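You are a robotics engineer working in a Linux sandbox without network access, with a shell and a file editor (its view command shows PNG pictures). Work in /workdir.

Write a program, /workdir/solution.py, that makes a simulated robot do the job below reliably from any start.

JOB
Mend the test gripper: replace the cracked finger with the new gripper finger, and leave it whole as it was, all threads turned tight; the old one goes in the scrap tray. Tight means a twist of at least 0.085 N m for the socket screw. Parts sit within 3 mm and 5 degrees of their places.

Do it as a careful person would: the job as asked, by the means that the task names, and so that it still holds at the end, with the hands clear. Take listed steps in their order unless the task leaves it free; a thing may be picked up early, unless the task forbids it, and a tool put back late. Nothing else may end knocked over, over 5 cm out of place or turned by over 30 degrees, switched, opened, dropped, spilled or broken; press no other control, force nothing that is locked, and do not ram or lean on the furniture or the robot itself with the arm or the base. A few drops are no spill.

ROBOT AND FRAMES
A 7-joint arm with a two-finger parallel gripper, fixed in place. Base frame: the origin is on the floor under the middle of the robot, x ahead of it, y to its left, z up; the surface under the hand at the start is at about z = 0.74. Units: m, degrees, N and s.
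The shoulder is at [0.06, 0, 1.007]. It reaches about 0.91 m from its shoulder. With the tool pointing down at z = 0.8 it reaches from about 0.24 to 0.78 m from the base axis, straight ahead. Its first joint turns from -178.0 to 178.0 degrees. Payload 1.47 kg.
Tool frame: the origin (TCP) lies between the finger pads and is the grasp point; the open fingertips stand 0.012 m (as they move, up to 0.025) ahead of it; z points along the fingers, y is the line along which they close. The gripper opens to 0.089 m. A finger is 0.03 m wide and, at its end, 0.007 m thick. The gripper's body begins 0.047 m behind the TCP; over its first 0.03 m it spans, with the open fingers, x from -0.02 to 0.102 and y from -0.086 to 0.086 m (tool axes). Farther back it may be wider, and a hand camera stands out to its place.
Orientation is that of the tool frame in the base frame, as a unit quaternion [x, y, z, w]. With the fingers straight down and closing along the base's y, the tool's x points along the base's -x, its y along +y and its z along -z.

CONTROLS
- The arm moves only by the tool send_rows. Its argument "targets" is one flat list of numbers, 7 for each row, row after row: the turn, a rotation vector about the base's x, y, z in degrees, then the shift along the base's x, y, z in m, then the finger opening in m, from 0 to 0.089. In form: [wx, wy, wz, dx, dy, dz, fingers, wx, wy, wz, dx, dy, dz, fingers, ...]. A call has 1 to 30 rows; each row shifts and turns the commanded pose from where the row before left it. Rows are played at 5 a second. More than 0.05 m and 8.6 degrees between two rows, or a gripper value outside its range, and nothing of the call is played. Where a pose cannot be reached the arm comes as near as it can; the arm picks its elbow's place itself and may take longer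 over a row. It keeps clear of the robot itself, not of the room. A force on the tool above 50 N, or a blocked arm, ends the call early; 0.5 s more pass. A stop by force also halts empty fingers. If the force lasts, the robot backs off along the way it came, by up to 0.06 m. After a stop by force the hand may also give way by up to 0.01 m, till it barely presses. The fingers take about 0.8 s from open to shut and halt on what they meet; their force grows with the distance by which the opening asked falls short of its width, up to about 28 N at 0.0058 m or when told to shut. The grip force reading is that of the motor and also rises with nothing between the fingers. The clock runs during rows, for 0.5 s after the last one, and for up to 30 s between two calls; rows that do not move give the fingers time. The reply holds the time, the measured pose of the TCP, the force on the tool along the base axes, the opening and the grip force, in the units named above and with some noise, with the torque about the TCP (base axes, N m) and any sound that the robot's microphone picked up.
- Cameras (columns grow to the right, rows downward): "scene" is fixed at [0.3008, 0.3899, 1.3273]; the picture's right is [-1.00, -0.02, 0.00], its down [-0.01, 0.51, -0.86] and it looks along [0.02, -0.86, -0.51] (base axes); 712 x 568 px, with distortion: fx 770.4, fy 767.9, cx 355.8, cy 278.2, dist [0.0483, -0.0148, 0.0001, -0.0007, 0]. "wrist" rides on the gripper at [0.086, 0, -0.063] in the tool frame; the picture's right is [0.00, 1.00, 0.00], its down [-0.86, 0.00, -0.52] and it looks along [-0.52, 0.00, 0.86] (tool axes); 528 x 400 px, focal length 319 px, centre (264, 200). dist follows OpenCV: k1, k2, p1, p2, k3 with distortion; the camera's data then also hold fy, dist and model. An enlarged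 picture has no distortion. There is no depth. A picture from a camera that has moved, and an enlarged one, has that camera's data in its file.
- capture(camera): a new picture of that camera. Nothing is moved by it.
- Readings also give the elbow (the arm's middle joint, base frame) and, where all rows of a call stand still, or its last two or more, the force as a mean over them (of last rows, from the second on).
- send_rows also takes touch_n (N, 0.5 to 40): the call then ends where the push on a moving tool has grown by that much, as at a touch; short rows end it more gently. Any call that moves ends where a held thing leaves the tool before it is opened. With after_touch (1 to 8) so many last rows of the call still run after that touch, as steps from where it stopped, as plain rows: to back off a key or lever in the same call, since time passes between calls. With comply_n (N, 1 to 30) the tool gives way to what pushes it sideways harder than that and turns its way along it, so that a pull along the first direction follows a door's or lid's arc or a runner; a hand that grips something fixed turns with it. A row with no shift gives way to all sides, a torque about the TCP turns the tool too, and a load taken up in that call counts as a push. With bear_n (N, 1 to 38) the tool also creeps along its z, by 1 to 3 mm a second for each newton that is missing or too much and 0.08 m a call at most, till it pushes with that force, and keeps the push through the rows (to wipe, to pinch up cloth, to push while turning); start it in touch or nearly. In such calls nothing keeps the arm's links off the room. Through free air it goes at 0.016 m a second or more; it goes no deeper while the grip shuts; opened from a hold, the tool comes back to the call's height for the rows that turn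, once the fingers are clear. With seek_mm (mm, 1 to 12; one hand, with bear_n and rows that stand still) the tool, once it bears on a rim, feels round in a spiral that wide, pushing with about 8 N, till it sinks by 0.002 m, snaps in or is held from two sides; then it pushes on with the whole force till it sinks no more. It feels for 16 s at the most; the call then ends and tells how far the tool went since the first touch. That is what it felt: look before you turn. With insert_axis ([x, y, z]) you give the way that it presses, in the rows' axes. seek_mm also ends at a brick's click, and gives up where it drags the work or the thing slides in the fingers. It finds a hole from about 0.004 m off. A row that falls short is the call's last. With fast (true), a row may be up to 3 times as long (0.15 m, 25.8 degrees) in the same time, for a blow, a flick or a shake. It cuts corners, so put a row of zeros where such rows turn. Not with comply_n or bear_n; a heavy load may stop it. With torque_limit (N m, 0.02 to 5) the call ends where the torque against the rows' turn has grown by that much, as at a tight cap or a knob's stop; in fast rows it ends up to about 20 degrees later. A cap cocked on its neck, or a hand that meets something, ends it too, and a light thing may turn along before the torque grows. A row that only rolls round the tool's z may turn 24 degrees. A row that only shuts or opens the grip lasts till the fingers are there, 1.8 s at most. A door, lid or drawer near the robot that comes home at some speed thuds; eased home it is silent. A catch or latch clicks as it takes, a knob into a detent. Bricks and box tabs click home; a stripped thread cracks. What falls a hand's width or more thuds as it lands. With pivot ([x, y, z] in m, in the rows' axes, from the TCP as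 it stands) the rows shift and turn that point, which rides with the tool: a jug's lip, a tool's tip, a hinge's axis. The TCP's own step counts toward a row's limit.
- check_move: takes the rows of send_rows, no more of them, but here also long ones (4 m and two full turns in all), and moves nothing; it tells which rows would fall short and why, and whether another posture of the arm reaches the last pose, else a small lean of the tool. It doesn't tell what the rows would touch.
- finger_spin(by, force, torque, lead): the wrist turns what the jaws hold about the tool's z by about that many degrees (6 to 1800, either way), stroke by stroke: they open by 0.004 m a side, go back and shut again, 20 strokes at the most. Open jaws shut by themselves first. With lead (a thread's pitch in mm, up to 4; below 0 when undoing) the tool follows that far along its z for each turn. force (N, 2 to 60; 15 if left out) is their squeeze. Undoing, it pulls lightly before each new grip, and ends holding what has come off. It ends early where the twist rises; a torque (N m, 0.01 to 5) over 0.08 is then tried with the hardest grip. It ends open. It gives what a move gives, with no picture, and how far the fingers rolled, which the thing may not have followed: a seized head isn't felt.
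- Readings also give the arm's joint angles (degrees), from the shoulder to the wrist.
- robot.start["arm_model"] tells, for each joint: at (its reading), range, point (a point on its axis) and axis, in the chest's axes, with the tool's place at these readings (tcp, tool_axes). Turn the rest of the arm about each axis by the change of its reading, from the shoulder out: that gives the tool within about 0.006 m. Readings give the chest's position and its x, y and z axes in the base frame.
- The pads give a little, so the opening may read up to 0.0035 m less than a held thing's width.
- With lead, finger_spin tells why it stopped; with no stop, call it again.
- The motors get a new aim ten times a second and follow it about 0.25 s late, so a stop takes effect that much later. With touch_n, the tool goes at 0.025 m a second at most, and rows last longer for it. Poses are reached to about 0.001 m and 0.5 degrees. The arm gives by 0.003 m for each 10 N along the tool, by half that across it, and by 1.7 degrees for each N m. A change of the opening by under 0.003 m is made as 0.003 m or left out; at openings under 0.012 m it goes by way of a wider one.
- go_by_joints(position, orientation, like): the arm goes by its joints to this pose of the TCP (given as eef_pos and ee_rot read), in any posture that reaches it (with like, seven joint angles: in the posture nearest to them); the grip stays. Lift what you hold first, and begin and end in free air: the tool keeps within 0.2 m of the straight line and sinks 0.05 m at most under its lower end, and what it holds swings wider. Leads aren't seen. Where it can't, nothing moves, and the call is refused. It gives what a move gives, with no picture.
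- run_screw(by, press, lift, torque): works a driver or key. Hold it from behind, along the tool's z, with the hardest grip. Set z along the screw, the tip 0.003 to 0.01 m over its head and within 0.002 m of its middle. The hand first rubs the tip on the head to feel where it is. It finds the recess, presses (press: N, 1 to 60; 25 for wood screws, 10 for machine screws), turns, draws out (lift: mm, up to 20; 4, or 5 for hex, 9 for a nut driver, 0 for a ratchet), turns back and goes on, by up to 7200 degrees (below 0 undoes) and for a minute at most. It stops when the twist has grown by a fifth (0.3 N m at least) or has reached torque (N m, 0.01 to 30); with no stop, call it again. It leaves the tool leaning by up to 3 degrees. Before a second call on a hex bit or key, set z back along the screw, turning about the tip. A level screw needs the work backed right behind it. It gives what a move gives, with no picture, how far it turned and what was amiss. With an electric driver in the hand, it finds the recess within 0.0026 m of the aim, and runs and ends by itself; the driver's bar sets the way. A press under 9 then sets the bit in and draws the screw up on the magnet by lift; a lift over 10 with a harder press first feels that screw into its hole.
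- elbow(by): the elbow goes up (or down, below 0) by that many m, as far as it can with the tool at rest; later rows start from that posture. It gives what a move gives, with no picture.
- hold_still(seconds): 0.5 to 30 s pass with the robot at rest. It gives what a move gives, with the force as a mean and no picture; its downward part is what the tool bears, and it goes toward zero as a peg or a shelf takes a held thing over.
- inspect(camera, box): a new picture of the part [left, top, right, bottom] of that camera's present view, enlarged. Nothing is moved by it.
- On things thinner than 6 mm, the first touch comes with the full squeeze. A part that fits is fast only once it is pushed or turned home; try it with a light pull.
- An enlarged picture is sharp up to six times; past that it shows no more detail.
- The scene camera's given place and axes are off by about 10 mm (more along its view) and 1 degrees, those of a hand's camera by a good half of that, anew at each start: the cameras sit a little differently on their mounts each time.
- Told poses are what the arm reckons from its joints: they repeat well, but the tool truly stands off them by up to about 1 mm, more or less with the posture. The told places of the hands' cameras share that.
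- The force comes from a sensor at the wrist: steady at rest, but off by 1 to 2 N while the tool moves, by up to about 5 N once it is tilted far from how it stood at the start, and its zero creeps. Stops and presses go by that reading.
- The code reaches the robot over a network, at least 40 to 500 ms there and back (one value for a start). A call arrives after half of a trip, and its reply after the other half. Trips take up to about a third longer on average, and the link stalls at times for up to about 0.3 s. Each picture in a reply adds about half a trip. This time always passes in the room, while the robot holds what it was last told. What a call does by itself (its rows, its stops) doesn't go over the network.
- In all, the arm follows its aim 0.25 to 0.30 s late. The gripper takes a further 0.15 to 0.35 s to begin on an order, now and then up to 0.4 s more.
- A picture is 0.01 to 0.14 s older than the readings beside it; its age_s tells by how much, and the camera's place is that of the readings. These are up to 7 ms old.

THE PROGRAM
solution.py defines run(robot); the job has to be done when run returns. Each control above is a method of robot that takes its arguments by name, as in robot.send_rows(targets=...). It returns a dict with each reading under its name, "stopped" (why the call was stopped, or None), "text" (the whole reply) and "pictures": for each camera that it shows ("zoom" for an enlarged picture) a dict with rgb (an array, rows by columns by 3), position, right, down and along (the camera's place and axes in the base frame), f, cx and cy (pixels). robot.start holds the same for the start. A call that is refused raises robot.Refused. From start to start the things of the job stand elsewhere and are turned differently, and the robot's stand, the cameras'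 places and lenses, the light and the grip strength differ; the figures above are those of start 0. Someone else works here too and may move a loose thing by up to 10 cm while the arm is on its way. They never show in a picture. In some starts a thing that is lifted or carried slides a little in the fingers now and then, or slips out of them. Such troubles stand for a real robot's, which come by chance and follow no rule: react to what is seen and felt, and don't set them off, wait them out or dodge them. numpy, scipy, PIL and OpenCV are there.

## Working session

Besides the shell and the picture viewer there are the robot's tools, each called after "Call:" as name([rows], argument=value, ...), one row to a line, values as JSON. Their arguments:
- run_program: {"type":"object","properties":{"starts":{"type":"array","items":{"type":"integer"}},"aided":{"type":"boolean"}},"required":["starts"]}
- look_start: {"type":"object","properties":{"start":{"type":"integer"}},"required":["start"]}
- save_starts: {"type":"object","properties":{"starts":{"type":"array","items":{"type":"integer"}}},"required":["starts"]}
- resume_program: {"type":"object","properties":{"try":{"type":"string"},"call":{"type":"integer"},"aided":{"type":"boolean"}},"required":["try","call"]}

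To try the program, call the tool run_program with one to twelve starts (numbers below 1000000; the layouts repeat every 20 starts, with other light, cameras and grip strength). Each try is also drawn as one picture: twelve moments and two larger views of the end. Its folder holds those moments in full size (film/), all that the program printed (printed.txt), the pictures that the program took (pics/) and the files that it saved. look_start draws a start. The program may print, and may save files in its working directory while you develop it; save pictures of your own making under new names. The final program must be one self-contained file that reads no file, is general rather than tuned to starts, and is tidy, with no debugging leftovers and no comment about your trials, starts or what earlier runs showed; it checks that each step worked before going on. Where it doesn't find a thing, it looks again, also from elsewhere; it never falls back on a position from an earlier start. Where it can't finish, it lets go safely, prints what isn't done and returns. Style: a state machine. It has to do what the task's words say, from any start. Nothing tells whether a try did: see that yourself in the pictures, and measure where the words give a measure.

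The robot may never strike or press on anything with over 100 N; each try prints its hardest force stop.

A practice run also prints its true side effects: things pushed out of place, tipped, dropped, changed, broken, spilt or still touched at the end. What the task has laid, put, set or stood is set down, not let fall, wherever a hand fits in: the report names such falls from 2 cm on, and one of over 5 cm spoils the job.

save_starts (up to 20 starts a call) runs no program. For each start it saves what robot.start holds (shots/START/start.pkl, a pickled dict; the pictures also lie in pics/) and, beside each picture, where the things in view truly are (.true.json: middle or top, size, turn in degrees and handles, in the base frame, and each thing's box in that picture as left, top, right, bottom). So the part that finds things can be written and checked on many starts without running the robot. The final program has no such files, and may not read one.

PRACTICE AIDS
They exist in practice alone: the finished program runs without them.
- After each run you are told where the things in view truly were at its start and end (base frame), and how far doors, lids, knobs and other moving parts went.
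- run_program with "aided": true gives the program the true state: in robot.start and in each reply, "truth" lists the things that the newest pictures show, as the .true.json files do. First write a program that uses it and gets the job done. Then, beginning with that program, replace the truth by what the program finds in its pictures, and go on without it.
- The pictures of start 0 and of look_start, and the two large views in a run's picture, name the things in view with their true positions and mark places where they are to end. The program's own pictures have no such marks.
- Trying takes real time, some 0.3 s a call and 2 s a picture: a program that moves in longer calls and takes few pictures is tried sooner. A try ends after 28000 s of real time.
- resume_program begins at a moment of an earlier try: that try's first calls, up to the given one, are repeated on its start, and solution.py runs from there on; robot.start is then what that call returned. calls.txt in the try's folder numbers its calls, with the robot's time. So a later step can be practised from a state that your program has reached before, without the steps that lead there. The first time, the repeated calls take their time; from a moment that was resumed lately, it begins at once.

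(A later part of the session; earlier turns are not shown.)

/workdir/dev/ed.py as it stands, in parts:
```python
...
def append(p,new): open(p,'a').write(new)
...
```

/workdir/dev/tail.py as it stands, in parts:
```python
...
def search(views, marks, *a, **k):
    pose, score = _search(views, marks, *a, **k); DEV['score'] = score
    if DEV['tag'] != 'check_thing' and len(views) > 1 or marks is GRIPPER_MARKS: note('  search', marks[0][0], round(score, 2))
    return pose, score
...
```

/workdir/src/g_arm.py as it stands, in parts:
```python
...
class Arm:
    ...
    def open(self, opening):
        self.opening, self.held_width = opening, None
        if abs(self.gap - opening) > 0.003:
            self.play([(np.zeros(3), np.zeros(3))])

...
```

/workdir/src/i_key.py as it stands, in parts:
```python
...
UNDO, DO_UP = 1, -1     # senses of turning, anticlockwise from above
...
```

Call:
run_program(starts=[2,4,5,9,15,17,19,26,41,42,43,44], aided=true)

```text
start 2: the program ran to its end; ended at 993 s after 520 calls; force stops 0; side effects: none; picture: runs/018_start2/film.png
truly, at the start (base frame, m): gripper finger middle [0.43, 0.16, 0.75], turned 113.0 degrees; socket screw middle [0.426, 0.336, 0.773], turned -45.0 degrees; socket screw middle [0.408, 0.317, 0.773], turned -45.0 degrees; cracked finger middle [0.389, 0.302, 0.778], turned -45.0 degrees; scrap top [0.258, 0.456, 0.744], turned -45.0 degrees; hex key middle [0.572, 0.228, 0.797], turned -14.0 degrees; tool block middle [0.548, 0.235, 0.756], turned -14.0 degrees; scrap tray middle [0.258, 0.456, 0.754], turned -45.0 degrees
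truly, at the end (base frame, m): gripper finger middle [0.389, 0.302, 0.778], turned -45.0 degrees; socket screw middle [0.426, 0.336, 0.773], turned 170.0 degrees; socket screw middle [0.408, 0.317, 0.773], turned -105.0 degrees; cracked finger middle [0.259, 0.458, 0.754], turned -45.0 degrees; scrap top [0.258, 0.456, 0.744], turned -45.0 degrees; hex key middle [0.573, 0.228, 0.797], turned 165.0 degrees; tool block middle [0.548, 0.235, 0.756], turned -15.0 degrees; scrap tray middle [0.258, 0.456, 0.754], turned -45.0 degrees; leaflet middle [0.618, 0.587, 0.873], turned -44.0 degrees
insert_screw: it slipped out of the fingers
check_thing: the rear screw is not to be seen
check_thing: the rear screw is not where it seemed to be
check_thing: the rear screw is not to be seen
check_thing: the rear screw is not where it seemed to be
done
t 993.1 calls 520

start 4: the program ran to its end; ended at 800 s after 468 calls; force stops 0; side effects: none; picture: runs/018_start4/film.png
truly, at the start (base frame, m): gripper finger middle [0.171, -0.567, 0.75], turned 162.0 degrees; socket screw middle [0.336, -0.497, 0.773], turned -135.0 degrees; socket screw middle [0.317, -0.479, 0.773], turned -135.0 degrees; cracked finger middle [0.302, -0.46, 0.778], turned -135.0 degrees; scrap top [0.456, -0.329, 0.744], turned -135.0 degrees; plug-in relay middle [0.548, -0.187, 0.758], turned -135.0 degrees; motor driver middle [0.513, -0.11, 0.753], turned -135.0 degrees; scrap tray middle [0.456, -0.329, 0.754], turned -135.0 degrees; plug-in relay middle [0.596, -0.236, 0.758], turned -135.0 degrees; motor driver middle [0.562, -0.06, 0.755], turned -135.0 degrees; processor card middle [0.651, -0.3, 0.776], turned -135.0 degrees; card stand middle [0.653,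 -0.302, 0.748], turned -135.0 degrees; motor driver middle [0.612, -0.011, 0.753], turned -135.0 degrees; motor driver middle [0.661, 0.039, 0.755], turned -135.0 degrees
truly, at the end (base frame, m): gripper finger middle [0.302, -0.46, 0.778], turned -135.0 degrees; socket screw middle [0.336, -0.497, 0.773], turned 75.0 degrees; socket screw middle [0.317, -0.479, 0.773], turned -149.0 degrees; cracked finger middle [0.458, -0.329, 0.754], turned -135.0 degrees; scrap top [0.456, -0.329, 0.744], turned -135.0 degrees; hex key middle [0.328, -0.694, 0.797], turned 45.0 degrees; scrap tray middle [0.456, -0.329, 0.754], turned -135.0 degrees; tool block middle [0.344, -0.676, 0.756], turned -134.0 degrees; plug-in relay middle [0.548, -0.187, 0.758], turned -135.0 degrees
stow_key: the key's block was not where it had been
done
t 800.0 calls 468

start 5: the program ran to its end; ended at 861 s after 535 calls; force stops 0; side effects: none; picture: runs/018_start5/film.png
truly, at the start (base frame, m): gripper finger middle [0.475, 0.235, 0.75], turned -126.0 degrees; socket screw middle [0.426, 0.407, 0.773], turned -45.0 degrees; socket screw middle [0.408, 0.388, 0.773], turned -45.0 degrees; cracked finger middle [0.389, 0.373, 0.778], turned -45.0 degrees; scrap top [0.258, 0.527, 0.744], turned -45.0 degrees; hex key middle [0.536, 0.279, 0.797], turned -41.0 degrees; tool block middle [0.517, 0.297, 0.756], turned -41.0 degrees; leaflet middle [0.646, 0.539, 0.873], turned -43.0 degrees
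truly, at the end (base frame, m): gripper finger middle [0.389, 0.372, 0.778], turned -44.0 degrees; socket screw middle [0.426, 0.407, 0.773], turned -79.0 degrees; socket screw middle [0.408, 0.388, 0.773], turned 154.0 degrees; cracked finger middle [0.258, 0.528, 0.754], turned -45.0 degrees; scrap top [0.258, 0.527, 0.744], turned -45.0 degrees; hex key middle [0.537, 0.278, 0.797], turned -43.0 degrees; tool block middle [0.516, 0.296, 0.756], turned -43.0 degrees; scrap tray middle [0.258, 0.527, 0.754], turned -45.0 degrees; leaflet middle [0.646, 0.539, 0.873], turned -43.0 degrees
undo: the key did not go into the rear screw
insert_screw: the rear screw did not go into the new finger
insert_screw: the rear screw did not go into the new finger
insert_screw: the rear screw did not go into the new finger
done
t 861.4 calls 535

start 9: the program ran to its end; ended at 839 s after 435 calls; force stops 0; side effects: none; picture: runs/018_start9/film.png
truly, at the start (base frame, m): gripper finger middle [0.575, 0.046, 0.75], turned -171.0 degrees; socket screw middle [0.568, 0.265, 0.773], turned -45.0 degrees; socket screw middle [0.549, 0.247, 0.773], turned -45.0 degrees; cracked finger middle [0.531, 0.232, 0.778], turned -45.0 degrees; scrap top [0.4, 0.385, 0.744], turned -45.0 degrees; motor driver middle [0.18, 0.442, 0.753], turned -45.0 degrees; plug-in relay middle [0.258, 0.477, 0.758], turned -45.0 degrees; motor driver middle [0.131, 0.491, 0.755], turned -45.0 degrees; plug-in relay middle [0.306, 0.525, 0.758], turned -45.0 degrees; scrap tray middle [0.4, 0.385, 0.754], turned -45.0 degrees; processor card middle [0.371, 0.58, 0.776], turned -45.0 degrees; card stand middle [0.373, 0.582, 0.748], turned -45.0 degrees
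truly, at the end (base frame, m): gripper finger middle [0.531, 0.232, 0.778], turned -45.0 degrees; socket screw middle [0.568, 0.265, 0.773], turned 176.0 degrees; socket screw middle [0.549, 0.247, 0.773], turned 127.0 degrees; cracked finger middle [0.4, 0.387, 0.754], turned -45.0 degrees; scrap top [0.4, 0.385, 0.744], turned -45.0 degrees; hex key middle [0.728, 0.177, 0.797], turned -35.0 degrees; tool block middle [0.706, 0.193, 0.756], turned -36.0 degrees; scrap tray middle [0.4, 0.385, 0.754], turned -45.0 degrees; leaflet middle [0.788, 0.391, 0.873], turned -59.0 degrees
done
t 839.1 calls 435

start 15: the program ran to its end; ended at 1125 s after 599 calls; force stops 0; side effects: none; picture: runs/018_start15/film.png
truly, at the start (base frame, m): gripper finger middle [0.548, 0.119, 0.75], turned -86.0 degrees; socket screw middle [0.568, 0.336, 0.773], turned -45.0 degrees; socket screw middle [0.549, 0.317, 0.773], turned -45.0 degrees; cracked finger middle [0.531, 0.302, 0.778], turned -45.0 degrees; scrap top [0.4, 0.456, 0.744], turned -45.0 degrees; scrap tray middle [0.4, 0.456, 0.754], turned -45.0 degrees; plug-in relay middle [0.258, 0.548, 0.758], turned -45.0 degrees; hex key middle [0.664, 0.152, 0.797], turned -48.0 degrees; plug-in relay middle [0.306, 0.596, 0.758], turned -45.0 degrees; tool block middle [0.648, 0.173, 0.756], turned -48.0 degrees
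truly, at the end (base frame, m): gripper finger middle [0.531, 0.302, 0.778], turned -44.0 degrees; socket screw middle [0.568, 0.336, 0.773], turned -144.0 degrees; socket screw middle [0.549, 0.317, 0.773], turned -38.0 degrees; cracked finger middle [0.401, 0.459, 0.754], turned -45.0 degrees; scrap top [0.4, 0.456, 0.744], turned -45.0 degrees; hex key middle [0.664, 0.153, 0.797], turned 132.0 degrees; tool block middle [0.648, 0.173, 0.756], turned -49.0 degrees; scrap tray middle [0.4, 0.456, 0.754], turned -45.0 degrees
turn_new: it slipped out of the fingers
take_old: the fingers did not get hold of the cracked finger
fetch_stray: the fingers did not get hold of the cracked finger
fetch_stray: the fingers did not get hold of the cracked finger
fetch_stray: the fingers did not get hold of the cracked finger
fetch_stray: the fingers did not get hold of the cracked finger
fetch_stray: the fingers did not get hold of the cracked finger
fetch_stray: the fingers did not get hold of the cracked finger
fetch_stray: the fingers did not get hold of the cracked finger
fetch_stray: the fingers did not get hold of the cracked finger
fetch_stray: the fingers did not get hold of the cracked finger
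tighten: the key did not go into the rear screw
stow_key: it slipped out of the fingers
done
t 1124.8 calls 599

start 17: the program ran to its end; ended at 761 s after 443 calls; force stops 0; side effects: none; picture: runs/018_start17/film.png
truly, at the start (base frame, m): gripper finger middle [0.38, -0.199, 0.75], turned -119.0 degrees; socket screw middle [0.539, -0.014, 0.773], turned -90.0 degrees; socket screw middle [0.513, -0.014, 0.773], turned -90.0 degrees; cracked finger middle [0.489, -0.011, 0.778], turned -90.0 degrees; scrap top [0.505, 0.19, 0.744], turned -90.0 degrees; hex key middle [0.624, -0.189, 0.797], turned -91.0 degrees; scrap tray middle [0.505, 0.19, 0.754], turned -90.0 degrees; tool block middle [0.626, -0.163, 0.756], turned -91.0 degrees
truly, at the end (base frame, m): gripper finger middle [0.489, -0.011, 0.778], turned -90.0 degrees; socket screw middle [0.539, -0.014, 0.773], turned 136.0 degrees; socket screw middle [0.513, -0.014, 0.773], turned 87.0 degrees; cracked finger middle [0.506, 0.19, 0.754], turned -89.0 degrees; scrap top [0.505, 0.19, 0.744], turned -90.0 degrees; hex key middle [0.624, -0.189, 0.797], turned -92.0 degrees; scrap tray middle [0.505, 0.19, 0.754], turned -90.0 degrees; tool block middle [0.627, -0.163, 0.756], turned -91.0 degrees; leaflet middle [0.829, -0.002, 0.873], turned -85.0 degrees; plug-in relay middle [0.47, 0.355, 0.758], turned -90.0 degrees
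undo: the key did not go into the front screw
done
t 761.4 calls 443

start 19: the program ran to its end; ended at 598 s after 310 calls; force stops 0; side effects: none; picture: runs/018_start19/film.png
truly, at the start (base frame, m): gripper finger middle [0.559, 0.039, 0.75], turned 123.0 degrees; socket screw middle [0.568, 0.194, 0.773], turned -45.0 degrees; socket screw middle [0.549, 0.176, 0.773], turned -45.0 degrees; cracked finger middle [0.531, 0.161, 0.778], turned -45.0 degrees; scrap top [0.4, 0.315, 0.744], turned -45.0 degrees; plug-in relay middle [0.258, 0.407, 0.758], turned -45.0 degrees; motor driver middle [0.18, 0.371, 0.753], turned -45.0 degrees; motor driver middle [0.131, 0.421, 0.755], turned -45.0 degrees; plug-in relay middle [0.306, 0.455, 0.758], turned -45.0 degrees; processor card middle [0.371, 0.509, 0.776], turned -45.0 degrees; scrap tray middle [0.4, 0.315, 0.754], turned -45.0 degrees; card stand middle [0.373, 0.511, 0.748], turned -45.0 degrees
truly, at the end (base frame, m): gripper finger middle [0.559, 0.039, 0.75], turned 123.0 degrees; socket screw middle [0.568, 0.194, 0.778], turned 8.0 degrees; socket screw middle [0.537, 0.028, 0.75], turned -51.0 degrees; cracked finger middle [0.53, 0.16, 0.778], turned -45.0 degrees; scrap top [0.4, 0.315, 0.744], turned -45.0 degrees; hex key middle [0.5, 0.283, 0.754], turned 156.0 degrees; scrap tray middle [0.4, 0.315, 0.754], turned -45.0 degrees; tool block middle [0.733, 0.19, 0.756], turned -29.0 degrees; leaflet middle [0.774, 0.426, 0.873], turned -41.0 degrees; plug-in relay middle [0.258, 0.407, 0.758], turned -45.0 degrees
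take_screw: it slipped out of the fingers
check_thing: the rear screw is not to be seen
take_screw: the rear screw is stuck
undo: the key does not stand where it was left
check_thing: a pose was out of reach
check_thing: the hex key is not where it seemed to be
fetch_stray: the hand cannot get at the hex key
fetch_stray: the hand cannot get at the hex key
fetch_stray: the hand cannot get at the hex key
fetch_stray: the hand cannot get at the hex key
fetch_stray: the hand cannot get at the hex key
fetch_stray: the hand cannot get at the hex key
fetch_stray: the hand cannot get at the hex key
fetch_stray: the hand cannot get at the hex key
fetch_stray: the hand cannot get at the hex key
fetch_stray: the hand cannot get at the hex key
not done: the cracked finger is not in the scrap tray
not done: the new finger is not fitted
not done: the front screw is not tight in the new finger
not done: the rear screw is not tight in the new finger
not done: the hex key is not back in its block
t 598.2 calls 310

start 26: the program ran to its end; ended at 873 s after 497 calls; force stops 0; side effects: none; picture: runs/018_start26/film.png
truly, at the start (base frame, m): gripper finger middle [0.474, 0.246, 0.75], turned -57.0 degrees; socket screw middle [0.462, 0.442, 0.773], turned -45.0 degrees; socket screw middle [0.443, 0.424, 0.773], turned -45.0 degrees; cracked finger middle [0.425, 0.408, 0.778], turned -45.0 degrees; scrap top [0.293, 0.562, 0.744], turned -45.0 degrees; hex key middle [0.577, 0.338, 0.797], turned -48.0 degrees
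truly, at the end (base frame, m): gripper finger middle [0.425, 0.408, 0.778], turned -45.0 degrees; socket screw middle [0.462, 0.442, 0.773], turned -129.0 degrees; socket screw middle [0.443, 0.424, 0.773], turned 127.0 degrees; cracked finger middle [0.293, 0.565, 0.754], turned -45.0 degrees; scrap top [0.293, 0.562, 0.744], turned -45.0 degrees; hex key middle [0.579, 0.339, 0.797], turned 132.0 degrees; tool block middle [0.56, 0.357, 0.756], turned -49.0 degrees; scrap tray middle [0.293, 0.562, 0.754], turned -45.0 degrees; leaflet middle [0.616, 0.619, 0.873], turned -46.0 degrees
turn_new: the new finger was not where it had been
take_key: it slipped out of the fingers
tighten: the key did not go into the front screw
done
t 873.1 calls 497

start 41: the program ran to its end; ended at 1154 s after 525 calls; force stops 0; side effects: none; picture: runs/018_start41/film.png
truly, at the start (base frame, m): gripper finger middle [0.332, 0.534, 0.75], turned -96.0 degrees; socket screw middle [0.214, 0.639, 0.773], turned 0.0 degrees; socket screw middle [0.214, 0.613, 0.773], turned 0.0 degrees; cracked finger middle [0.212, 0.589, 0.778], turned 0.0 degrees; scrap top [0.01, 0.605, 0.744], turned 0.0 degrees
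truly, at the end (base frame, m): gripper finger middle [0.212, 0.589, 0.778], turned 0.0 degrees; socket screw middle [0.215, 0.639, 0.778], turned 137.0 degrees; socket screw middle [0.214, 0.613, 0.773], turned 170.0 degrees; cracked finger middle [0.008, 0.606, 0.754], turned 1.0 degrees; scrap top [0.009, 0.605, 0.744], turned 1.0 degrees; hex key middle [0.354, 0.577, 0.748], turned -30.0 degrees; tool block middle [0.334, 0.667, 0.756], turned -8.0 degrees; scrap tray middle [0.009, 0.605, 0.754], turned 1.0 degrees; leaflet middle [0.268, 0.922, 0.873], turned 12.0 degrees; plug-in relay middle [-0.155, 0.57, 0.758], turned 0.0 degrees
fit_new: it slipped out of the fingers
tighten: the key did not go into the rear screw
tighten: the fingers did not get hold of the hex key
check_thing: the hex key is not where it seemed to be
check_thing: the hex key is not where it seemed to be
check_thing: the hex key is not where it seemed to be
check_thing: the hex key is not where it seemed to be
check_thing: the hex key is not where it seemed to be
check_thing: the hex key is not where it seemed to be
fetch_stray: the fingers did not get hold of the hex key
fetch_stray: the fingers did not get hold of the hex key
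stow_key: stopped in row 19: the arm was blocked (hand on something outside); the commanded pose is now the measured one
stow_key: stopped in row 4: the arm was blocked; the commanded pose is now the measured one
stow_key: stopped in row 4: the arm was blocked (hand on something outside); the commanded pose is now the measured one
stow_key: stopped in row 4: the arm was blocked (hand on something outside); the commanded pose is now the measured one
stow_key: stopped in row 4: the arm was blocked (hand on something outside); the commanded pose is now the measured one
stow_key: stopped in row 5: the arm was blocked (hand on something outside); the commanded pose is now the measured one
stow_key: stopped in row 5: the arm was blocked (hand on something outside); the commanded pose is now the measured one
stow_key: stopped in row 5: the arm was blocked (hand on something outside); the commanded pose is now the measured one
stow_key: stopped in row 5: the arm was blocked (hand on something outside); the commanded pose is now the measured one
stow_key: stopped in row 5: the arm was blocked (hand on something outside); the commanded pose is now the measured one
not done: the rear screw is not tight in the new finger
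not done: the hex key is not back in its block
t 1154.2 calls 525

start 42: the program ran to its end; ended at 897 s after 460 calls; force stops 0; side effects: none; picture: runs/018_start42/film.png
truly, at the start (base frame, m): gripper finger middle [0.43, 0.16, 0.75], turned 113.0 degrees; socket screw middle [0.426, 0.336, 0.773], turned -45.0 degrees; socket screw middle [0.408, 0.317, 0.773], turned -45.0 degrees; cracked finger middle [0.389, 0.302, 0.778], turned -45.0 degrees; scrap top [0.258, 0.456, 0.744], turned -45.0 degrees; motor driver middle [0.039, 0.513, 0.753], turned -45.0 degrees; plug-in relay middle [0.117, 0.548, 0.758], turned -45.0 degrees; scrap tray middle [0.258, 0.456, 0.754], turned -45.0 degrees; motor driver middle [-0.011, 0.562, 0.755], turned -45.0 degrees; plug-in relay middle [0.165, 0.596, 0.758], turned -45.0 degrees; processor card middle [0.229, 0.651, 0.776], turned -45.0 degrees; card stand middle [0.231, 0.653, 0.748], turned -45.0 degrees
truly, at the end (base frame, m): gripper finger middle [0.389, 0.301, 0.778], turned -45.0 degrees; socket screw middle [0.426, 0.336, 0.773], turned -151.0 degrees; socket screw middle [0.408, 0.317, 0.773], turned -86.0 degrees; cracked finger middle [0.259, 0.459, 0.754], turned -45.0 degrees; scrap top [0.258, 0.456, 0.744], turned -45.0 degrees; hex key middle [0.573, 0.23, 0.797], turned 166.0 degrees; tool block middle [0.547, 0.235, 0.756], turned -15.0 degrees; scrap tray middle [0.258, 0.456, 0.754], turned -45.0 degrees; leaflet middle [0.618, 0.587, 0.873], turned -44.0 degrees
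done
t 897.2 calls 460

start 43: the program ran to its end; ended at 798 s after 458 calls; force stops 0; side effects: none; picture: runs/018_start43/film.png
truly, at the start (base frame, m): gripper finger middle [0.458, 0.197, 0.75], turned 26.0 degrees; socket screw middle [0.497, 0.407, 0.773], turned -45.0 degrees; socket screw middle [0.479, 0.388, 0.773], turned -45.0 degrees; cracked finger middle [0.46, 0.373, 0.778], turned -45.0 degrees; scrap top [0.329, 0.527, 0.744], turned -45.0 degrees; scrap tray middle [0.329, 0.527, 0.754], turned -45.0 degrees; hex key middle [0.648, 0.274, 0.797], turned -34.0 degrees; tool block middle [0.628, 0.29, 0.756], turned -34.0 degrees; plug-in relay middle [0.187, 0.619, 0.758], turned -45.0 degrees; motor driver middle [0.11, 0.583, 0.753], turned -45.0 degrees; plug-in relay middle [0.235, 0.667, 0.758], turned -45.0 degrees
truly, at the end (base frame, m): gripper finger middle [0.46, 0.373, 0.778], turned -45.0 degrees; socket screw middle [0.497, 0.407, 0.773], turned -131.0 degrees; socket screw middle [0.479, 0.388, 0.773], turned -144.0 degrees; cracked finger middle [0.332, 0.527, 0.754], turned -45.0 degrees; scrap top [0.329, 0.527, 0.744], turned -45.0 degrees; hex key middle [0.649, 0.274, 0.797], turned -34.0 degrees; tool block middle [0.627, 0.29, 0.756], turned -34.0 degrees; scrap tray middle [0.329, 0.527, 0.754], turned -45.0 degrees; leaflet middle [0.61, 0.662, 0.873], turned -42.0 degrees
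done
t 797.4 calls 458

start 44: the program ran to its end; ended at 728 s after 438 calls; force stops 0; side effects: none; picture: runs/018_start44/film.png
truly, at the start (base frame, m): gripper finger middle [0.171, -0.567, 0.75], turned 162.0 degrees; socket screw middle [0.336, -0.497, 0.773], turned -135.0 degrees; socket screw middle [0.317, -0.479, 0.773], turned -135.0 degrees; cracked finger middle [0.302, -0.46, 0.778], turned -135.0 degrees; scrap top [0.456, -0.329, 0.744], turned -135.0 degrees; scrap tray middle [0.456, -0.329, 0.754], turned -135.0 degrees; plug-in relay middle [0.548, -0.187, 0.758], turned -135.0 degrees; plug-in relay middle [0.596, -0.236, 0.758], turned -135.0 degrees; processor card middle [0.651, -0.3, 0.776], turned -135.0 degrees; motor driver middle [0.513, -0.11, 0.753], turned -135.0 degrees; card stand middle [0.653, -0.302, 0.748], turned -135.0 degrees; motor driver middle [0.562, -0.06, 0.755], turned -135.0 degrees; motor driver middle [0.612, -0.011, 0.753], turned -135.0 degrees
truly, at the end (base frame, m): gripper finger middle [0.302, -0.46, 0.778], turned -135.0 degrees; socket screw middle [0.336, -0.497, 0.773], turned 98.0 degrees; socket screw middle [0.317, -0.479, 0.773], turned -138.0 degrees; cracked finger middle [0.458, -0.331, 0.754], turned -135.0 degrees; scrap top [0.456, -0.329, 0.744], turned -135.0 degrees; hex key middle [0.316, -0.707, 0.797], turned 43.0 degrees; scrap tray middle [0.456, -0.329, 0.754], turned -135.0 degrees; tool block middle [0.333, -0.69, 0.756], turned -136.0 degrees
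done
t 727.8 calls 438
```

```bash
cd /workdir; cp solution.py dev/sol_018.py; awk '/TAKE_SCREW/{f=1} f' runs/018_start19/notes.txt | cut -c1-170 | head -70
```

```text
[169 t277] TAKE_SCREW
[177 t294]    measure_screws [[-0.2, 0.4, 4.4], [-0.3, 0.2, 4.4]]  yaw 45.18
[182 t303]    take the front screw hold [-2.8, -0.0, 36.5] [0.0, 0.0] pitch 0 true centre [-3.6, -0.1, 25.9]
[183 t305] INSERT_SCREW
[185 t311]    confirm the new finger [-139.1, -94.0, 0.0] y167.9 q0.90
[186 t311]    fit_held [-3.9, 0.3, 36.4] was [-2.8, -0.0, 36.5] lean [1.9, 0.0] q0.85 true centre [-2.7, -0.3, 26.4]
[192 t318]    probe -12.9
[193 t318]    confirm the new finger [-139.1, -94.0, 0.0] y167.9 q0.97
[195 t321] CHECK_THING
[200 t331]    locate the front screw mid [-127.1, -95.4, 10.5] true [-127.5, -96.2, 10.0] tilt 0 up [-0.0, 0.0, 1.0] y167.9 q0.92
[200 t331]    screw_place new finger
[200 t331] TAKE_SCREW
[209 t348]    measure_screws [[-0.2, 0.0, 4.5]]  yaw 45.18
[215 t359]    take the rear screw hold [2.6, -0.0, 36.9] [-0.1, 0.0] pitch 0 true centre [2.6, 0.1, 26.5]
[216 t360] !! Dropped it slipped out of the fingers q0.86 s0.93
[216 t360] EMPTY_HAND
[223 t388] CHECK_THING
[229 t398] !! Trouble the rear screw is not to be seen q0.86 s0.28
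[229 t398] CHECK_THING
[235 t411]    locate the rear screw mid [13.2, -0.1, 38.0] true [12.1, -1.1, 38.0] tilt 0 up [0.0, -0.0, 1.0] y-0.1 q0.92
[235 t411]    screw_place free
[235 t411] TAKE_SCREW
[245 t430]    measure_screws [[0.1, -0.1, 4.9]]  yaw 45.18
[251 t440]    take the rear screw hold [2.0, -0.0, 36.1] [0.2, 0.0] pitch 0 true centre [1.1, 0.5, 26.0]
[254 t444] !! Trouble the rear screw is stuck q0.84 s0.28
[254 t444] TAKE_KEY
[257 t449]    confirm the key's block [125.7, -120.2, 0.0] y-73.7 q0.89
[258 t449]    see_standing_key lean [-2.2, 0.1] s0.28 q0.97 true tilt 2
[263 t456]    take the hex key hold [0.0, 0.0, 93.1] [-0.2, -0.0] pitch 2 true centre [-1.0, 0.8, 42.0]
[264 t458] UNDO
[267 t460]    fit_held [-1.0, -0.6, 92.9] was [0.0, 0.0, 93.1] lean [0.4, -0.0] q0.82 true centre [-1.2, -0.5, 41.7]
[269 t465]    gauge_key [-1.0, -0.6, 92.9]
[271 t466]    aim [12.8, 0.4, 48.9] q0.89
[276 t473]    swing -75 stiff False tip [0.2, -0.7, -4.2] F[0.7, 1.3, 0.0]
[277 t474]    swing -40 stiff False tip [0.3, -1.0, -4.5] F[-0.2, 0.6, 3.6]
[280 t478]    see_standing_key lean [0.4, -0.1] s0.28 q0.93 true tilt 0
[283 t482]    stroke stiff False turned 55 tip [0.4, -0.5, 0.2] F[-2.4, -1.2, 5.4] T0.01
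[287 t487] !! Trouble the key does not stand where it was left q0.29 s0.28
[287 t487] CHECK_THING
[288 t491] !! Trouble a pose was out of reach q0.29 s0.28
[288 t491] UNWIND
[291 t502] CHECK_THING
[295 t507]    spot the hex key [15.6, 130.0, 126.0] y23 n150
[299 t518] !! Trouble the hex key is not where it seemed to be q0.37 s0.64
[299 t518] CHECK_THING
[303 t548]    spot the hex key [68.0, 122.2, 22.0] y109 n99
[308 t564]    locate the hex key mid [27.8, 110.3, 13.9] true [27.3, 109.8, 14.0] tilt 90 up [-0.27, 0.96, 0.02] y110.3 q0.97
[308 t564]    key_place astray
[308 t564] FETCH_STRAY
[308 t564] !! Trouble the hand cannot get at the hex key q0.97 s0.68
[308 t564] FETCH_STRAY
[308 t564] !! Trouble the hand cannot get at the hex key q0.97 s0.68
[308 t564] FETCH_STRAY
[308 t564] !! Trouble the hand cannot get at the hex key q0.97 s0.68
[308 t564] FETCH_STRAY
[308 t564] !! Trouble the hand cannot get at the hex key q0.97 s0.68
[308 t564] FETCH_STRAY
[308 t564] !! Trouble the hand cannot get at the hex key q0.97 s0.68
[308 t564] FETCH_STRAY
[308 t564] !! Trouble the hand cannot get at the hex key q0.97 s0.68
[308 t564] FETCH_STRAY
[308 t564] !! Trouble the hand cannot get at the hex key q0.97 s0.68
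[308 t564] FETCH_STRAY
[308 t564] !! Trouble the hand cannot get at the hex key q0.97 s0.68
[308 t564] FETCH_STRAY
[308 t564] !! Trouble the hand cannot get at the hex key q0.97 s0.68
[308 t564] FETCH_STRAY
[308 t564] !! Trouble the hand cannot get at the hex key q0.97 s0.68
[308 t564] CLEAR_HAND
```

```bash
cd /workdir; awk '/TAKE_OLD/{f=1} f' runs/018_start15/notes.txt | cut -c1-150 | head -24
```

```text
[235 t430] TAKE_OLD
[245 t449] !! Trouble the fingers did not get hold of the cracked finger q0.95 s0.98
[245 t449] CHECK_THING
[251 t459]    locate the cracked finger mid [-37.1, 2.7, 37.4] true [-37.4, 2.7, 38.0] tilt 0 up [-0.0, -0.01, 1.0] y0.1 q0.94
[251 t459]    old_place astray
[251 t459] FETCH_STRAY
[258 t472] !! Trouble the fingers did not get hold of the cracked finger q0.94 s0.98
[258 t472] CHECK_THING
[264 t482]    locate the cracked finger mid [-37.0, 2.8, 37.3] true [-37.4, 2.7, 38.0] tilt 0 up [-0.0, -0.01, 1.0] y0.1 q0.94
[264 t482]    old_place astray
[264 t482] FETCH_STRAY
[273 t496] !! Trouble the fingers did not get hold of the cracked finger q0.94 s0.98
[273 t496] CHECK_THING
[279 t507]    locate the cracked finger mid [-36.9, 2.6, 37.4] true [-37.4, 2.7, 38.0] tilt 0 up [-0.0, -0.01, 1.0] y0.1 q0.94
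[279 t507]    old_place astray
[279 t507] FETCH_STRAY
[285 t520] !! Trouble the fingers did not get hold of the cracked finger q0.94 s0.98
[285 t520] CHECK_THING
[291 t533]    locate the cracked finger mid [-36.8, 2.6, 37.1] true [-37.4, 2.7, 38.0] tilt 0 up [-0.0, -0.01, 1.0] y0.1 q0.93
[291 t533]    old_place astray
[291 t533] FETCH_STRAY
[296 t544] !! Trouble the fingers did not get hold of the cracked finger q0.93 s0.98
[296 t544] CHECK_THING
[302 t554]    locate the cracked finger mid [-36.8, 2.6, 37.4] true [-37.4, 2.7, 38.0] tilt 0 up [-0.0, -0.01, 1.0] y0.1 q0.91
```

```bash
cd /workdir; W=120 python3 dev/lg.py 018_start15 240 246 | cut -c1-200; python3 - <<'P'
import json,glob
import collections
for run in sorted(glob.glob('/workdir/runs/018*'))+sorted(glob.glob('/workdir/runs/017*')):
    L=[json.loads(l) for l in open(run+'/log.jsonl')]
    out=collections.defaultdict(list)
    for e in L:
        t=e['args'].get('targets')
        if t and len(t)==7 and t[6]==0 and not any(t[:6]): out[e['tag'][:9]].append(round(e['reply']['finger_gap']*1000,1))
    print(run[-11:],{k:(sorted(set(v))) for k,v in out.items()})
P
```

```text
240 take_old t440.3 r1  p[624.1, 192.1, 1049.7] y45 F[0.1, -0.1, -0.1] T[0.0, -0.01, 0.03] g34.7 
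241 take_old t444.0 r15  p[530.3, 297.4, 836.9] y45 F[-0.2, 0.0, 0.2] T[0.0, -0.03, 0.01] g34.7 
242 take_old t445.0 r1  p[530.7, 297.5, 816.8] y45 F[-0.1, -0.1, -0.1] T[0.02, -0.04, 0.01] g34.7 
243 take_old t446.7 r5 touc=4 p[530.2, 297.6, 796.3] y45 F[-0.2, 0.1, 0.0] T[-0.01, -0.05, 0.0] g34.7 
244 take_old t448.0 r1  p[529.9, 297.8, 796.4] y45 F[-0.8, 0.7, -0.1] T[-0.18, -0.23, -0.19] g25.1 
245 take_old t449.4 r1  p[529.9, 297.7, 796.3] y45 F[-0.3, 0.1, 0.1] T[-0.01, -0.06, 0.01] g34.7 
246 check_thing t450.3 r1  p[529.8, 298.0, 811.4] y45 F[-0.4, -0.2, -0.1] T[0.04, -0.06, 0.0] g34.7 
018_start15 {'turn_new': [20.1], 'take_key': [15.5], 'undo': [15.5], 'take_scre': [9.6], 'take_old': [25.1], 'fetch_str': [5.3, 20.1, 25.7, 26.4, 26.7, 27.3], 'take_new': [20.1], 'tighten': [15.5]}
018_start17 {'take_key': [15.6], 'undo': [15.6], 'take_scre': [9.6], 'take_old': [20.0], 'take_new': [20.0], 'tighten': [15.6]}
018_start19 {'take_key': [15.5], 'undo': [15.5], 'take_scre': [9.7]}
/018_start2 {'turn_new': [20.0], 'take_key': [15.6], 'undo': [15.6], 'take_scre': [9.6], 'fetch_str': [9.6], 'take_old': [20.0], 'take_new': [20.0], 'tighten': [15.6]}
018_start26 {'take_key': [15.5], 'undo': [15.5], 'take_scre': [9.7], 'take_old': [20.2], 'take_new': [20.2], 'tighten': [15.5]}
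/018_start4 {'take_key': [15.6], 'undo': [15.6], 'fetch_str': [15.6], 'take_scre': [9.6], 'take_old': [20.0], 'take_new': [20.0], 'tighten': [15.6]}
018_start41 {'take_key': [15.6], 'undo': [15.6], 'take_scre': [9.7], 'take_old': [19.9], 'take_new': [19.9], 'tighten': [0.0, 15.6], 'fetch_str': [4.7, 5.1, 13.7]}
018_start42 {'turn_new': [19.9], 'take_key': [15.6], 'undo': [15.6], 'take_scre': [9.6], 'take_old': [19.9], 'take_new': [19.9], 'tighten': [15.6]}
018_start43 {'take_key': [15.7], 'undo': [15.7], 'take_scre': [9.6], 'take_old': [19.8], 'take_new': [19.8], 'tighten': [15.7]}
018_start44 {'take_key': [15.6], 'undo': [15.6], 'take_scre': [9.6], 'take_old': [20.0], 'take_new': [20.0], 'tighten': [15.6]}
/018_start5 {'turn_new': [19.9], 'take_key': [15.6], 'undo': [15.6], 'take_scre': [9.6], 'take_old': [19.9], 'take_new': [19.9], 'tighten': [15.6]}
/018_start9 {'take_key': [15.7], 'undo': [15.7], 'take_scre': [9.6], 'take_old': [19.8], 'take_new': [19.8], 'tighten': [15.7]}
/017_start1 {'take_key': [15.6], 'undo': [15.6], 'take_scre': [9.6], 'take_old': [20.0], 'take_new': [20.0], 'tighten': [15.6]}
017_start15 {'turn_new': [20.1], 'take_key': [15.5], 'undo': [15.5], 'take_scre': [9.6], 'take_old': [20.1], 'take_new': [20.1], 'tighten': [15.5]}
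017_start17 {'take_key': [15.6], 'undo': [15.6], 'take_scre': [9.6], 'take_old': [20.0], 'take_new': [20.0], 'tighten': [15.6]}
017_start19 {'take_key': [15.5], 'undo': [15.5], 'take_scre': [9.7], 'take_old': [19.9], 'take_new': [19.9], 'tighten': [15.5]}
/017_start2 {'turn_new': [20.0], 'take_key': [15.6], 'undo': [15.6], 'take_scre': [9.6], 'take_old': [20.0], 'take_new': [20.0], 'tighten': [15.6]}
017_start26 {'turn_new': [20.2], 'take_key': [15.5], 'undo': [15.5], 'take_scre': [9.7], 'take_old': [20.2], 'take_new': [20.2], 'tighten': [15.5]}
/017_start4 {'take_key': [15.6], 'undo': [15.6], 'take_scre': [9.6], 'take_old': [20.0], 'take_new': [20.0], 'fetch_str': [4.8, 5.2, 15.6], 'tighten': [15.6]}
/017_start5 {'take_key': [15.6], 'undo': [15.6], 'take_scre': [9.6], 'take_old': [19.9], 'take_new': [19.9], 'tighten': [15.6]}
/017_start6 {'turn_new': [20.1], 'take_key': [15.5], 'undo': [15.5], 'take_scre': [9.6], 'take_old': [20.1], 'take_new': [20.1], 'tighten': [15.5]}
/017_start9 {'take_key': [15.7], 'undo': [15.7], 'take_scre': [9.6], 'take_old': [19.8], 'take_new': [19.8], 'tighten': [15.7]}
```

```bash
cd /workdir; W=160 python3 dev/lg.py 018_start19 213 226 screw | cut -c1-260;  W=160 python3 dev/lg.py 018_start19 248 254 screw | cut -c1-260; W=100 python3 dev/lg.py 018_start19 276 288 hex| cut -c1-260
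```

```text
213 take_screw t355.4 r1  p[566.3, 193.9, 824.8] y45 F[0.0, 0.4, 0.1] T[-0.06, 0.01, 0.0] g24.8 |socke [567, 194, 778] y23 t0 |socke [537, 28, 750] y-51 t0 
214 take_screw t357.2 r6 touc=4 p[565.5, 194.3, 803.3] y46 F[0.1, 0.3, 0.0] T[-0.05, 0.03, 0.01] g24.8 |socke [567, 194, 778] y23 t0 |socke [537, 28, 750] y-51 t0 
215 take_screw t358.6 r1  p[566.1, 193.3, 804.5] y46 F[1.7, -1.6, 1.9] T[-0.09, -0.01, -0.01] g9.7 |socke [568, 195, 778] y29 t1 |socke [537, 28, 750] y-51 t0 
216 take_screw t360.0 r4 touc=9 p[565.4, 194.3, 820.1] y46 F[0.0, 0.4, -0.1] T[-0.07, 0.01, 0.0] g0.0 |socke [568, 194, 778] y19 t0 |socke [537, 28, 750] y-51 t0 stopped in row 4: the held thing left the tool; the commanded pose is now the measured one
217 empty_hand t380.2 r15  p[388.5, 114.5, 779.6] y-45 F[0.2, 0.4, 0.0] T[-0.06, 0.05, 0.0] g0.0 |socke [568, 194, 778] y19 t0 |socke [537, 28, 750] y-51 t0 
218 empty_hand t382.2 r7 touc=3 p[389.0, 114.7, 764.7] y-45 F[0.0, 0.4, 0.9] T[-0.06, 0.03, 0.0] g0.0 |socke [568, 194, 778] y19 t0 |socke [537, 28, 750] y-51 t0 stopped in row 7: the force on the tool changed by as much as was asked; the commanded pose now li
219 empty_hand t383.0 r1  p[388.8, 114.7, 767.1] y-45 F[0.1, 0.4, 0.0] T[-0.06, 0.03, -0.01] g0.0 |socke [568, 194, 778] y19 t0 |socke [537, 28, 750] y-51 t0 
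220 empty_hand t384.2 r1  p[388.9, 114.7, 767.1] y-45 F[0.1, 0.4, 0.1] T[-0.06, 0.04, -0.01] g12.8 |socke [568, 194, 778] y19 t0 |socke [537, 28, 750] y-51 t0 
221 empty_hand t385.7 r0 seco=1.0 p[388.9, 114.7, 767.1] y-45 F[0.0, 0.3, 0.1] T[-0.05, 0.02, -0.01] g12.8 |socke [568, 194, 778] y19 t0 |socke [537, 28, 750] y-51 t0 
222 empty_hand t387.1 r1  p[388.9, 114.7, 767.1] y-45 F[0.0, 0.4, 0.1] T[-0.06, 0.03, 0.0] g16.8 |socke [568, 194, 778] y19 t0 |socke [537, 28, 750] y-51 t0 
223 empty_hand t388.1 r2  p[388.7, 114.9, 796.8] y-45 F[0.1, 0.3, 0.1] T[-0.04, 0.03, -0.01] g16.8 |socke [568, 194, 778] y19 t0 |socke [537, 28, 750] y-51 t0 
224 check_thing t389.9 r1  p[388.6, 114.8, 796.6] y-45 F[0.0, 0.3, 0.0] T[-0.04, 0.02, -0.01] g88.8 |socke [568, 194, 778] y19 t0 |socke [537, 28, 750] y-51 t0 
225 check_thing t393.9 r17  p[502.6, 171.6, 1050.4] y45 F[0.0, 0.3, 0.1] T[-0.05, 0.03, -0.02] g88.8 |socke [568, 194, 778] y19 t0 |socke [537, 28, 750] y-51 t0 
226 check_thing t394.9 r0 by=0.3 p[502.6, 171.7, 1050.3] y45 F[-0.1, 0.2, 0.0] T[-0.04, 0.01, -0.02] g88.8 |socke [568, 194, 778] y19 t0 |socke [537, 28, 750] y-51 t0 out of reach, approached as far as the arm can: row 1
248 take_screw t436.7 r2  p[565.9, 194.0, 824.4] y45 F[0.0, 0.2, -0.1] T[-0.04, 0.02, 0.0] g24.8 |socke [568, 194, 778] y19 t0 |socke [537, 28, 750] y-51 t0 
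249 take_screw t437.5 r1  p[566.8, 193.7, 824.5] y45 F[0.1, 0.4, 0.0] T[-0.05, 0.03, 0.0] g24.8 |socke [568, 194, 778] y19 t0 |socke [537, 28, 750] y-51 t0 
250 take_screw t439.3 r6 touc=4 p[566.4, 194.3, 803.7] y45 F[0.3, 0.3, 0.1] T[-0.05, 0.06, 0.0] g24.8 |socke [568, 194, 778] y19 t0 |socke [537, 28, 750] y-51 t0 
251 take_screw t440.5 r1  p[566.8, 193.5, 804.0] y45 F[2.0, -1.0, -0.1] T[-0.1, 0.0, 0.0] g9.7 |socke [568, 194, 778] y18 t0 |socke [537, 28, 750] y-51 t0 
252 take_screw t441.6 r4 touc=9 p[566.8, 193.9, 804.2] y46 F[0.5, 0.4, 0.0] T[-0.06, 0.03, 0.0] g9.7 |socke [567, 194, 778] y18 t0 |socke [537, 28, 750] y-51 t0 stopped in row 3: the force on the tool changed by as much as was asked; the commanded pose now lie
253 take_screw t443.3 r1  p[566.8, 193.8, 804.1] y45 F[0.1, 0.3, 0.0] T[-0.05, 0.04, 0.0] g16.4 |socke [567, 194, 778] y18 t0 |socke [537, 28, 750] y-51 t0 
254 take_screw t444.5 r3  p[566.4, 194.0, 854.1] y46 F[0.2, 0.3, -0.3] T[-0.06, 0.04, 0.0] g16.4 |socke [567, 194, 778] y18 t0 |socke [537, 28, 750] y-51 t0 
276 undo t472.7 r10 bear=4 inse=[0, 0, -1] pivo=[-0.0014913512794488826, 0.00010587204476006362, -0.09288976031351337] torq=0.12 p[568.1, 193.9, 877.6] y-2 F[0.7, 1.3, 0.0] T[0.01, -0.03, 0.0] g15.5 |hex k [567, 194, 836] y-92 t1 
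277 undo t474.5 r6 bear=4 inse=[0, 0, -1] pivo=[-2.9056220570478075e-05, 0.0013267517777250104, -0.09289231289017885] torq=0.12 p[567.3, 194.1, 877.3] y-42 F[-0.2, 0.6, 3.6] T[-0.1, 0.03, 0.01] g15.5 |hex k [567, 194, 836] y-132 t1 
278 undo t476.7 r1  p[567.1, 193.7, 877.0] y-42 F[0.1, 0.7, -0.2] T[-0.1, 0.02, 0.0] g88.8 |hex k [568, 194, 836] y-132 t0 
279 undo t477.7 r2  p[567.6, 195.9, 907.0] y-42 F[0.6, 0.3, 0.3] T[-0.05, 0.09, 0.01] g88.8 |hex k [568, 194, 836] y-132 t0 
281 undo t478.9 r2  p[567.0, 196.0, 876.7] y-42 F[0.2, 0.5, -0.2] T[-0.07, 0.05, 0.01] g88.8 |hex k [568, 194, 836] y-132 t0 
282 undo t480.7 r1  p[566.9, 195.8, 876.6] y-42 F[0.1, 0.2, -0.1] T[-0.09, 0.08, 0.01] g15.5 |hex k [568, 194, 836] y-132 t0 
283 undo t482.0 r3 bear=3 torq=0.6 p[567.5, 194.7, 876.9] y13 F[-2.4, -1.2, 5.4] T[-0.19, 0.24, 0.01] g15.5 |hex k [569, 195, 836] y-77 t0 
284 undo t484.0 r1  p[567.5, 194.9, 876.9] y14 F[0.0, 0.5, -0.2] T[-0.07, 0.02, 0.01] g88.8 |hex k [577, 215, 832] y-75 t27 
285 undo t485.0 r2  p[566.7, 196.1, 905.6] y13 F[0.1, 0.5, -0.3] T[-0.08, 0.03, 0.0] g88.8 |hex k [565, 255, 812] y-177 t92 
286 undo t487.2 r8  p[566.6, 195.7, 906.2] y-164 F[0.2, 0.3, -0.2] T[-0.05, 0.04, 0.0] g88.8 |hex k [500, 283, 754] y156 t90 
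288 check_thing t491.4 r30  p[550.2, 192.3, 938.9] y161 F[0.4, 0.4, -0.5] T[-0.06, 0.08, 0.0] g88.8 |hex k [500, 283, 754] y156 t90 out of reach, approached as far as the arm can: row 9 (row 9: joint 7 at its end (1 is at the should
```

```bash
cd /workdir; cat > dev/turns.py <<'P'
# true turn of each screw when undone
import json,glob,sys,re,numpy as np
for run in sorted(glob.glob(f'/workdir/runs/{sys.argv[1]}*')):
    L=[json.loads(l) for l in open(run+'/log.jsonl')]
    N=open(run+'/notes.txt').read().split('\n')
    ends=[];last=None
    for l in N:
        m=re.match(r'\[(\d+) t\d+\] +stroke stiff \w+ turned (\d+)',l)
        if m: last=(int(m[1]),int(m[2]))
        if re.search(r'\] (UNDO|STOW_KEY)',l) and last: ends.append(last); last=None
        if 'TAKE_SCREW' in l: break
    S0=None; out=[]
    for e in L:
        T=[t for t in e['reply'].get('truth',[]) or [] if t['name']=='socket screw']
        if len(T)==2 and S0 is None: S0=T
    for n,turned in ends:
        e=L[n-1]; p=np.array(e['reply']['eef_pos'])
        for e2 in L[n-1:n+3]:
            T=[t for t in e2['reply'].get('truth',[]) or [] if t['name']=='socket screw']
            if T:
                t=min(T,key=lambda t:np.linalg.norm((t['centre']-p)[:2])); d=(t['yaw']-S0[0]['yaw'])
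                out.append((turned,round(turned+((d-turned+180)%360-180)),t['centre'][2])); break
    print(run[-11:],out,[l.split('measure_screws')[1][:45] for l in N if 'measure_screws' in l][:1])
P
python3 dev/turns.py 018; python3 dev/turns.py 017;  python3 dev/turns.py 016
```

```text
018_start15 [(2033, 1997, 0.778), (1913, 1874, 0.778)] [' [[-0.0, 0.3, 4.5], [-0.3, -0.2, 4.5]]  yaw 4']
018_start17 [(1857, 1809, 0.778), (1918, 1870, 0.778)] [' [[0.1, -0.2, 4.7], [-0.2, -0.1, 4.7]]  yaw 0']
018_start19 [(2025, 1978, 0.778), (1902, 1857, 0.778)] [' [[-0.2, 0.4, 4.4], [-0.3, 0.2, 4.4]]  yaw 45']
/018_start2 [(1978, 1934, 0.778), (1932, 1878, 0.778)] [' [[-0.3, 0.4, 4.2], [-0.4, 0.0, 4.2]]  yaw 45']
018_start26 [(1865, 1825, 0.778), (1934, 1890, 0.778)] [' [[-0.4, 0.1, 3.6], [-0.5, 0.4, 3.7]]  yaw 44']
/018_start4 [(2012, 1981, 0.778), (1898, 1858, 0.778)] [' [[-0.4, 0.2, 4.1], [-0.4, -0.5, 2.8]]  yaw -']
018_start41 [(1856, 1813, 0.778), (1917, 1874, 0.778)] [' [[-0.1, -0.2, 4.0], [0.2, -0.4, 3.9]]  yaw 9']
018_start42 [(1980, 1932, 0.778), (1928, 1877, 0.778)] [' [[-0.3, -0.2, 4.5], [-0.1, 0.1, 4.2]]  yaw 4']
018_start43 [(1933, 1882, 0.778), (1931, 1884, 0.778)] [' [[-0.3, -0.4, 4.2], [-0.2, -0.2, 4.3]]  yaw ']
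018_start44 [(2017, 1980, 0.778), (1897, 1857, 0.778)] [' [[-0.2, -0.2, 4.5], [-0.2, -0.4, 4.4]]  yaw ']
/018_start5 [(1871, 1822, 0.778), (2000, 1948, 0.778)] [' [[-0.0, -0.2, 4.4], [-0.2, -0.3, 4.4]]  yaw ']
/018_start9 [(1853, 1802, 0.778), (1908, 1866, 0.778)] [' [[-0.4, -0.3, 4.4], [-0.3, -0.4, 3.6]]  yaw ']
/017_start1 [(1856, 1813, 0.778), (1918, 1875, 0.778)] [' [[-0.2, 0.3, 4.6], [-0.1, -0.3, 4.5]]  yaw 8']
017_start15 [(1852, 1812, 0.778), (1915, 1874, 0.778)] [' [[0.0, 0.1, 4.7], [-0.0, -0.1, 4.7]]  yaw 45']
017_start17 [(1856, 1808, 0.778), (1916, 1871, 0.778)] [' [[-0.4, 0.2, 4.4], [-0.4, 0.1, 4.4]]  yaw 0.']
017_start19 [(2021, 1978, 0.778), (1897, 1855, 0.778)] [' [[-0.1, 0.5, 4.4], [0.0, 0.2, 4.6]]  yaw 45.']
/017_start2 [(1977, 1933, 0.778), (1925, 1876, 0.778)] [' [[-0.4, -0.1, 4.5], [0.2, -0.5, 4.1]]  yaw 4']
017_start26 [(1867, 1827, 0.778), (1872, 1831, 0.778)] [' [[-0.2, -0.2, 3.6], [0.1, -0.0, 3.8]]  yaw 4']
/017_start4 [(2016, 1983, 0.778), (1963, 1919, 0.778)] [' [[-0.3, 0.1, 4.1], [-0.4, 0.3, 4.3]]  yaw -4']
/017_start5 [(1876, 1824, 0.778), (1936, 1887, 0.778)] [' [[-0.3, 0.4, 4.7], [-0.5, 0.2, 4.7]]  yaw 45']
/017_start6 [(1876, 1825, 0.778), (1933, 1889, 0.778)] [' [[-0.2, 0.3, 4.1], [-0.2, 0.3, 4.1]]  yaw 45']
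/017_start9 [(2034, 1987, 0.778), (1907, 1866, 0.778)] [' [[-0.3, -0.3, 4.4], [-0.2, 0.1, 4.4]]  yaw 4']
/016_start0 [(2014, 2112, 0.778), (2015, 1993, 0.778)] [' [[0.1, 0.3, 4.3], [-0.4, -0.4, 4.4]]  yaw -4']
/016_start1 [(2020, 1985, 0.778)] []
016_start15 [(2020, 2091, 0.778), (2020, 1980, 0.778)] [' [[-0.1, -0.2, 4.7], [-0.1, -0.0, 4.7]]  yaw ']
016_start17 [(2020, 1977, 0.778), (2020, 1967, 0.778)] [' [[-0.2, 0.1, 4.4], [-0.2, 0.4, 4.5]]  yaw 0.']
016_start19 [(2017, 1989, 0.778), (2017, 1975, 0.778)] []
/016_start2 [(2020, 1978, 0.778), (2020, 2106, 0.778)] [' [[-0.5, 0.2, 4.5], [-0.4, -0.2, 4.4]]  yaw 4']
/016_start4 [(2014, 1974, 0.778)] []
/016_start5 [] []
/016_start6 [] []
/016_start9 [(1948, 1927, 0.778), (220, 383, 0.778), (2020, 1981, 0.778)] [' [[0.7, 0.3, 4.9], [0.4, 0.2, 4.8]]  yaw 45.6']
```

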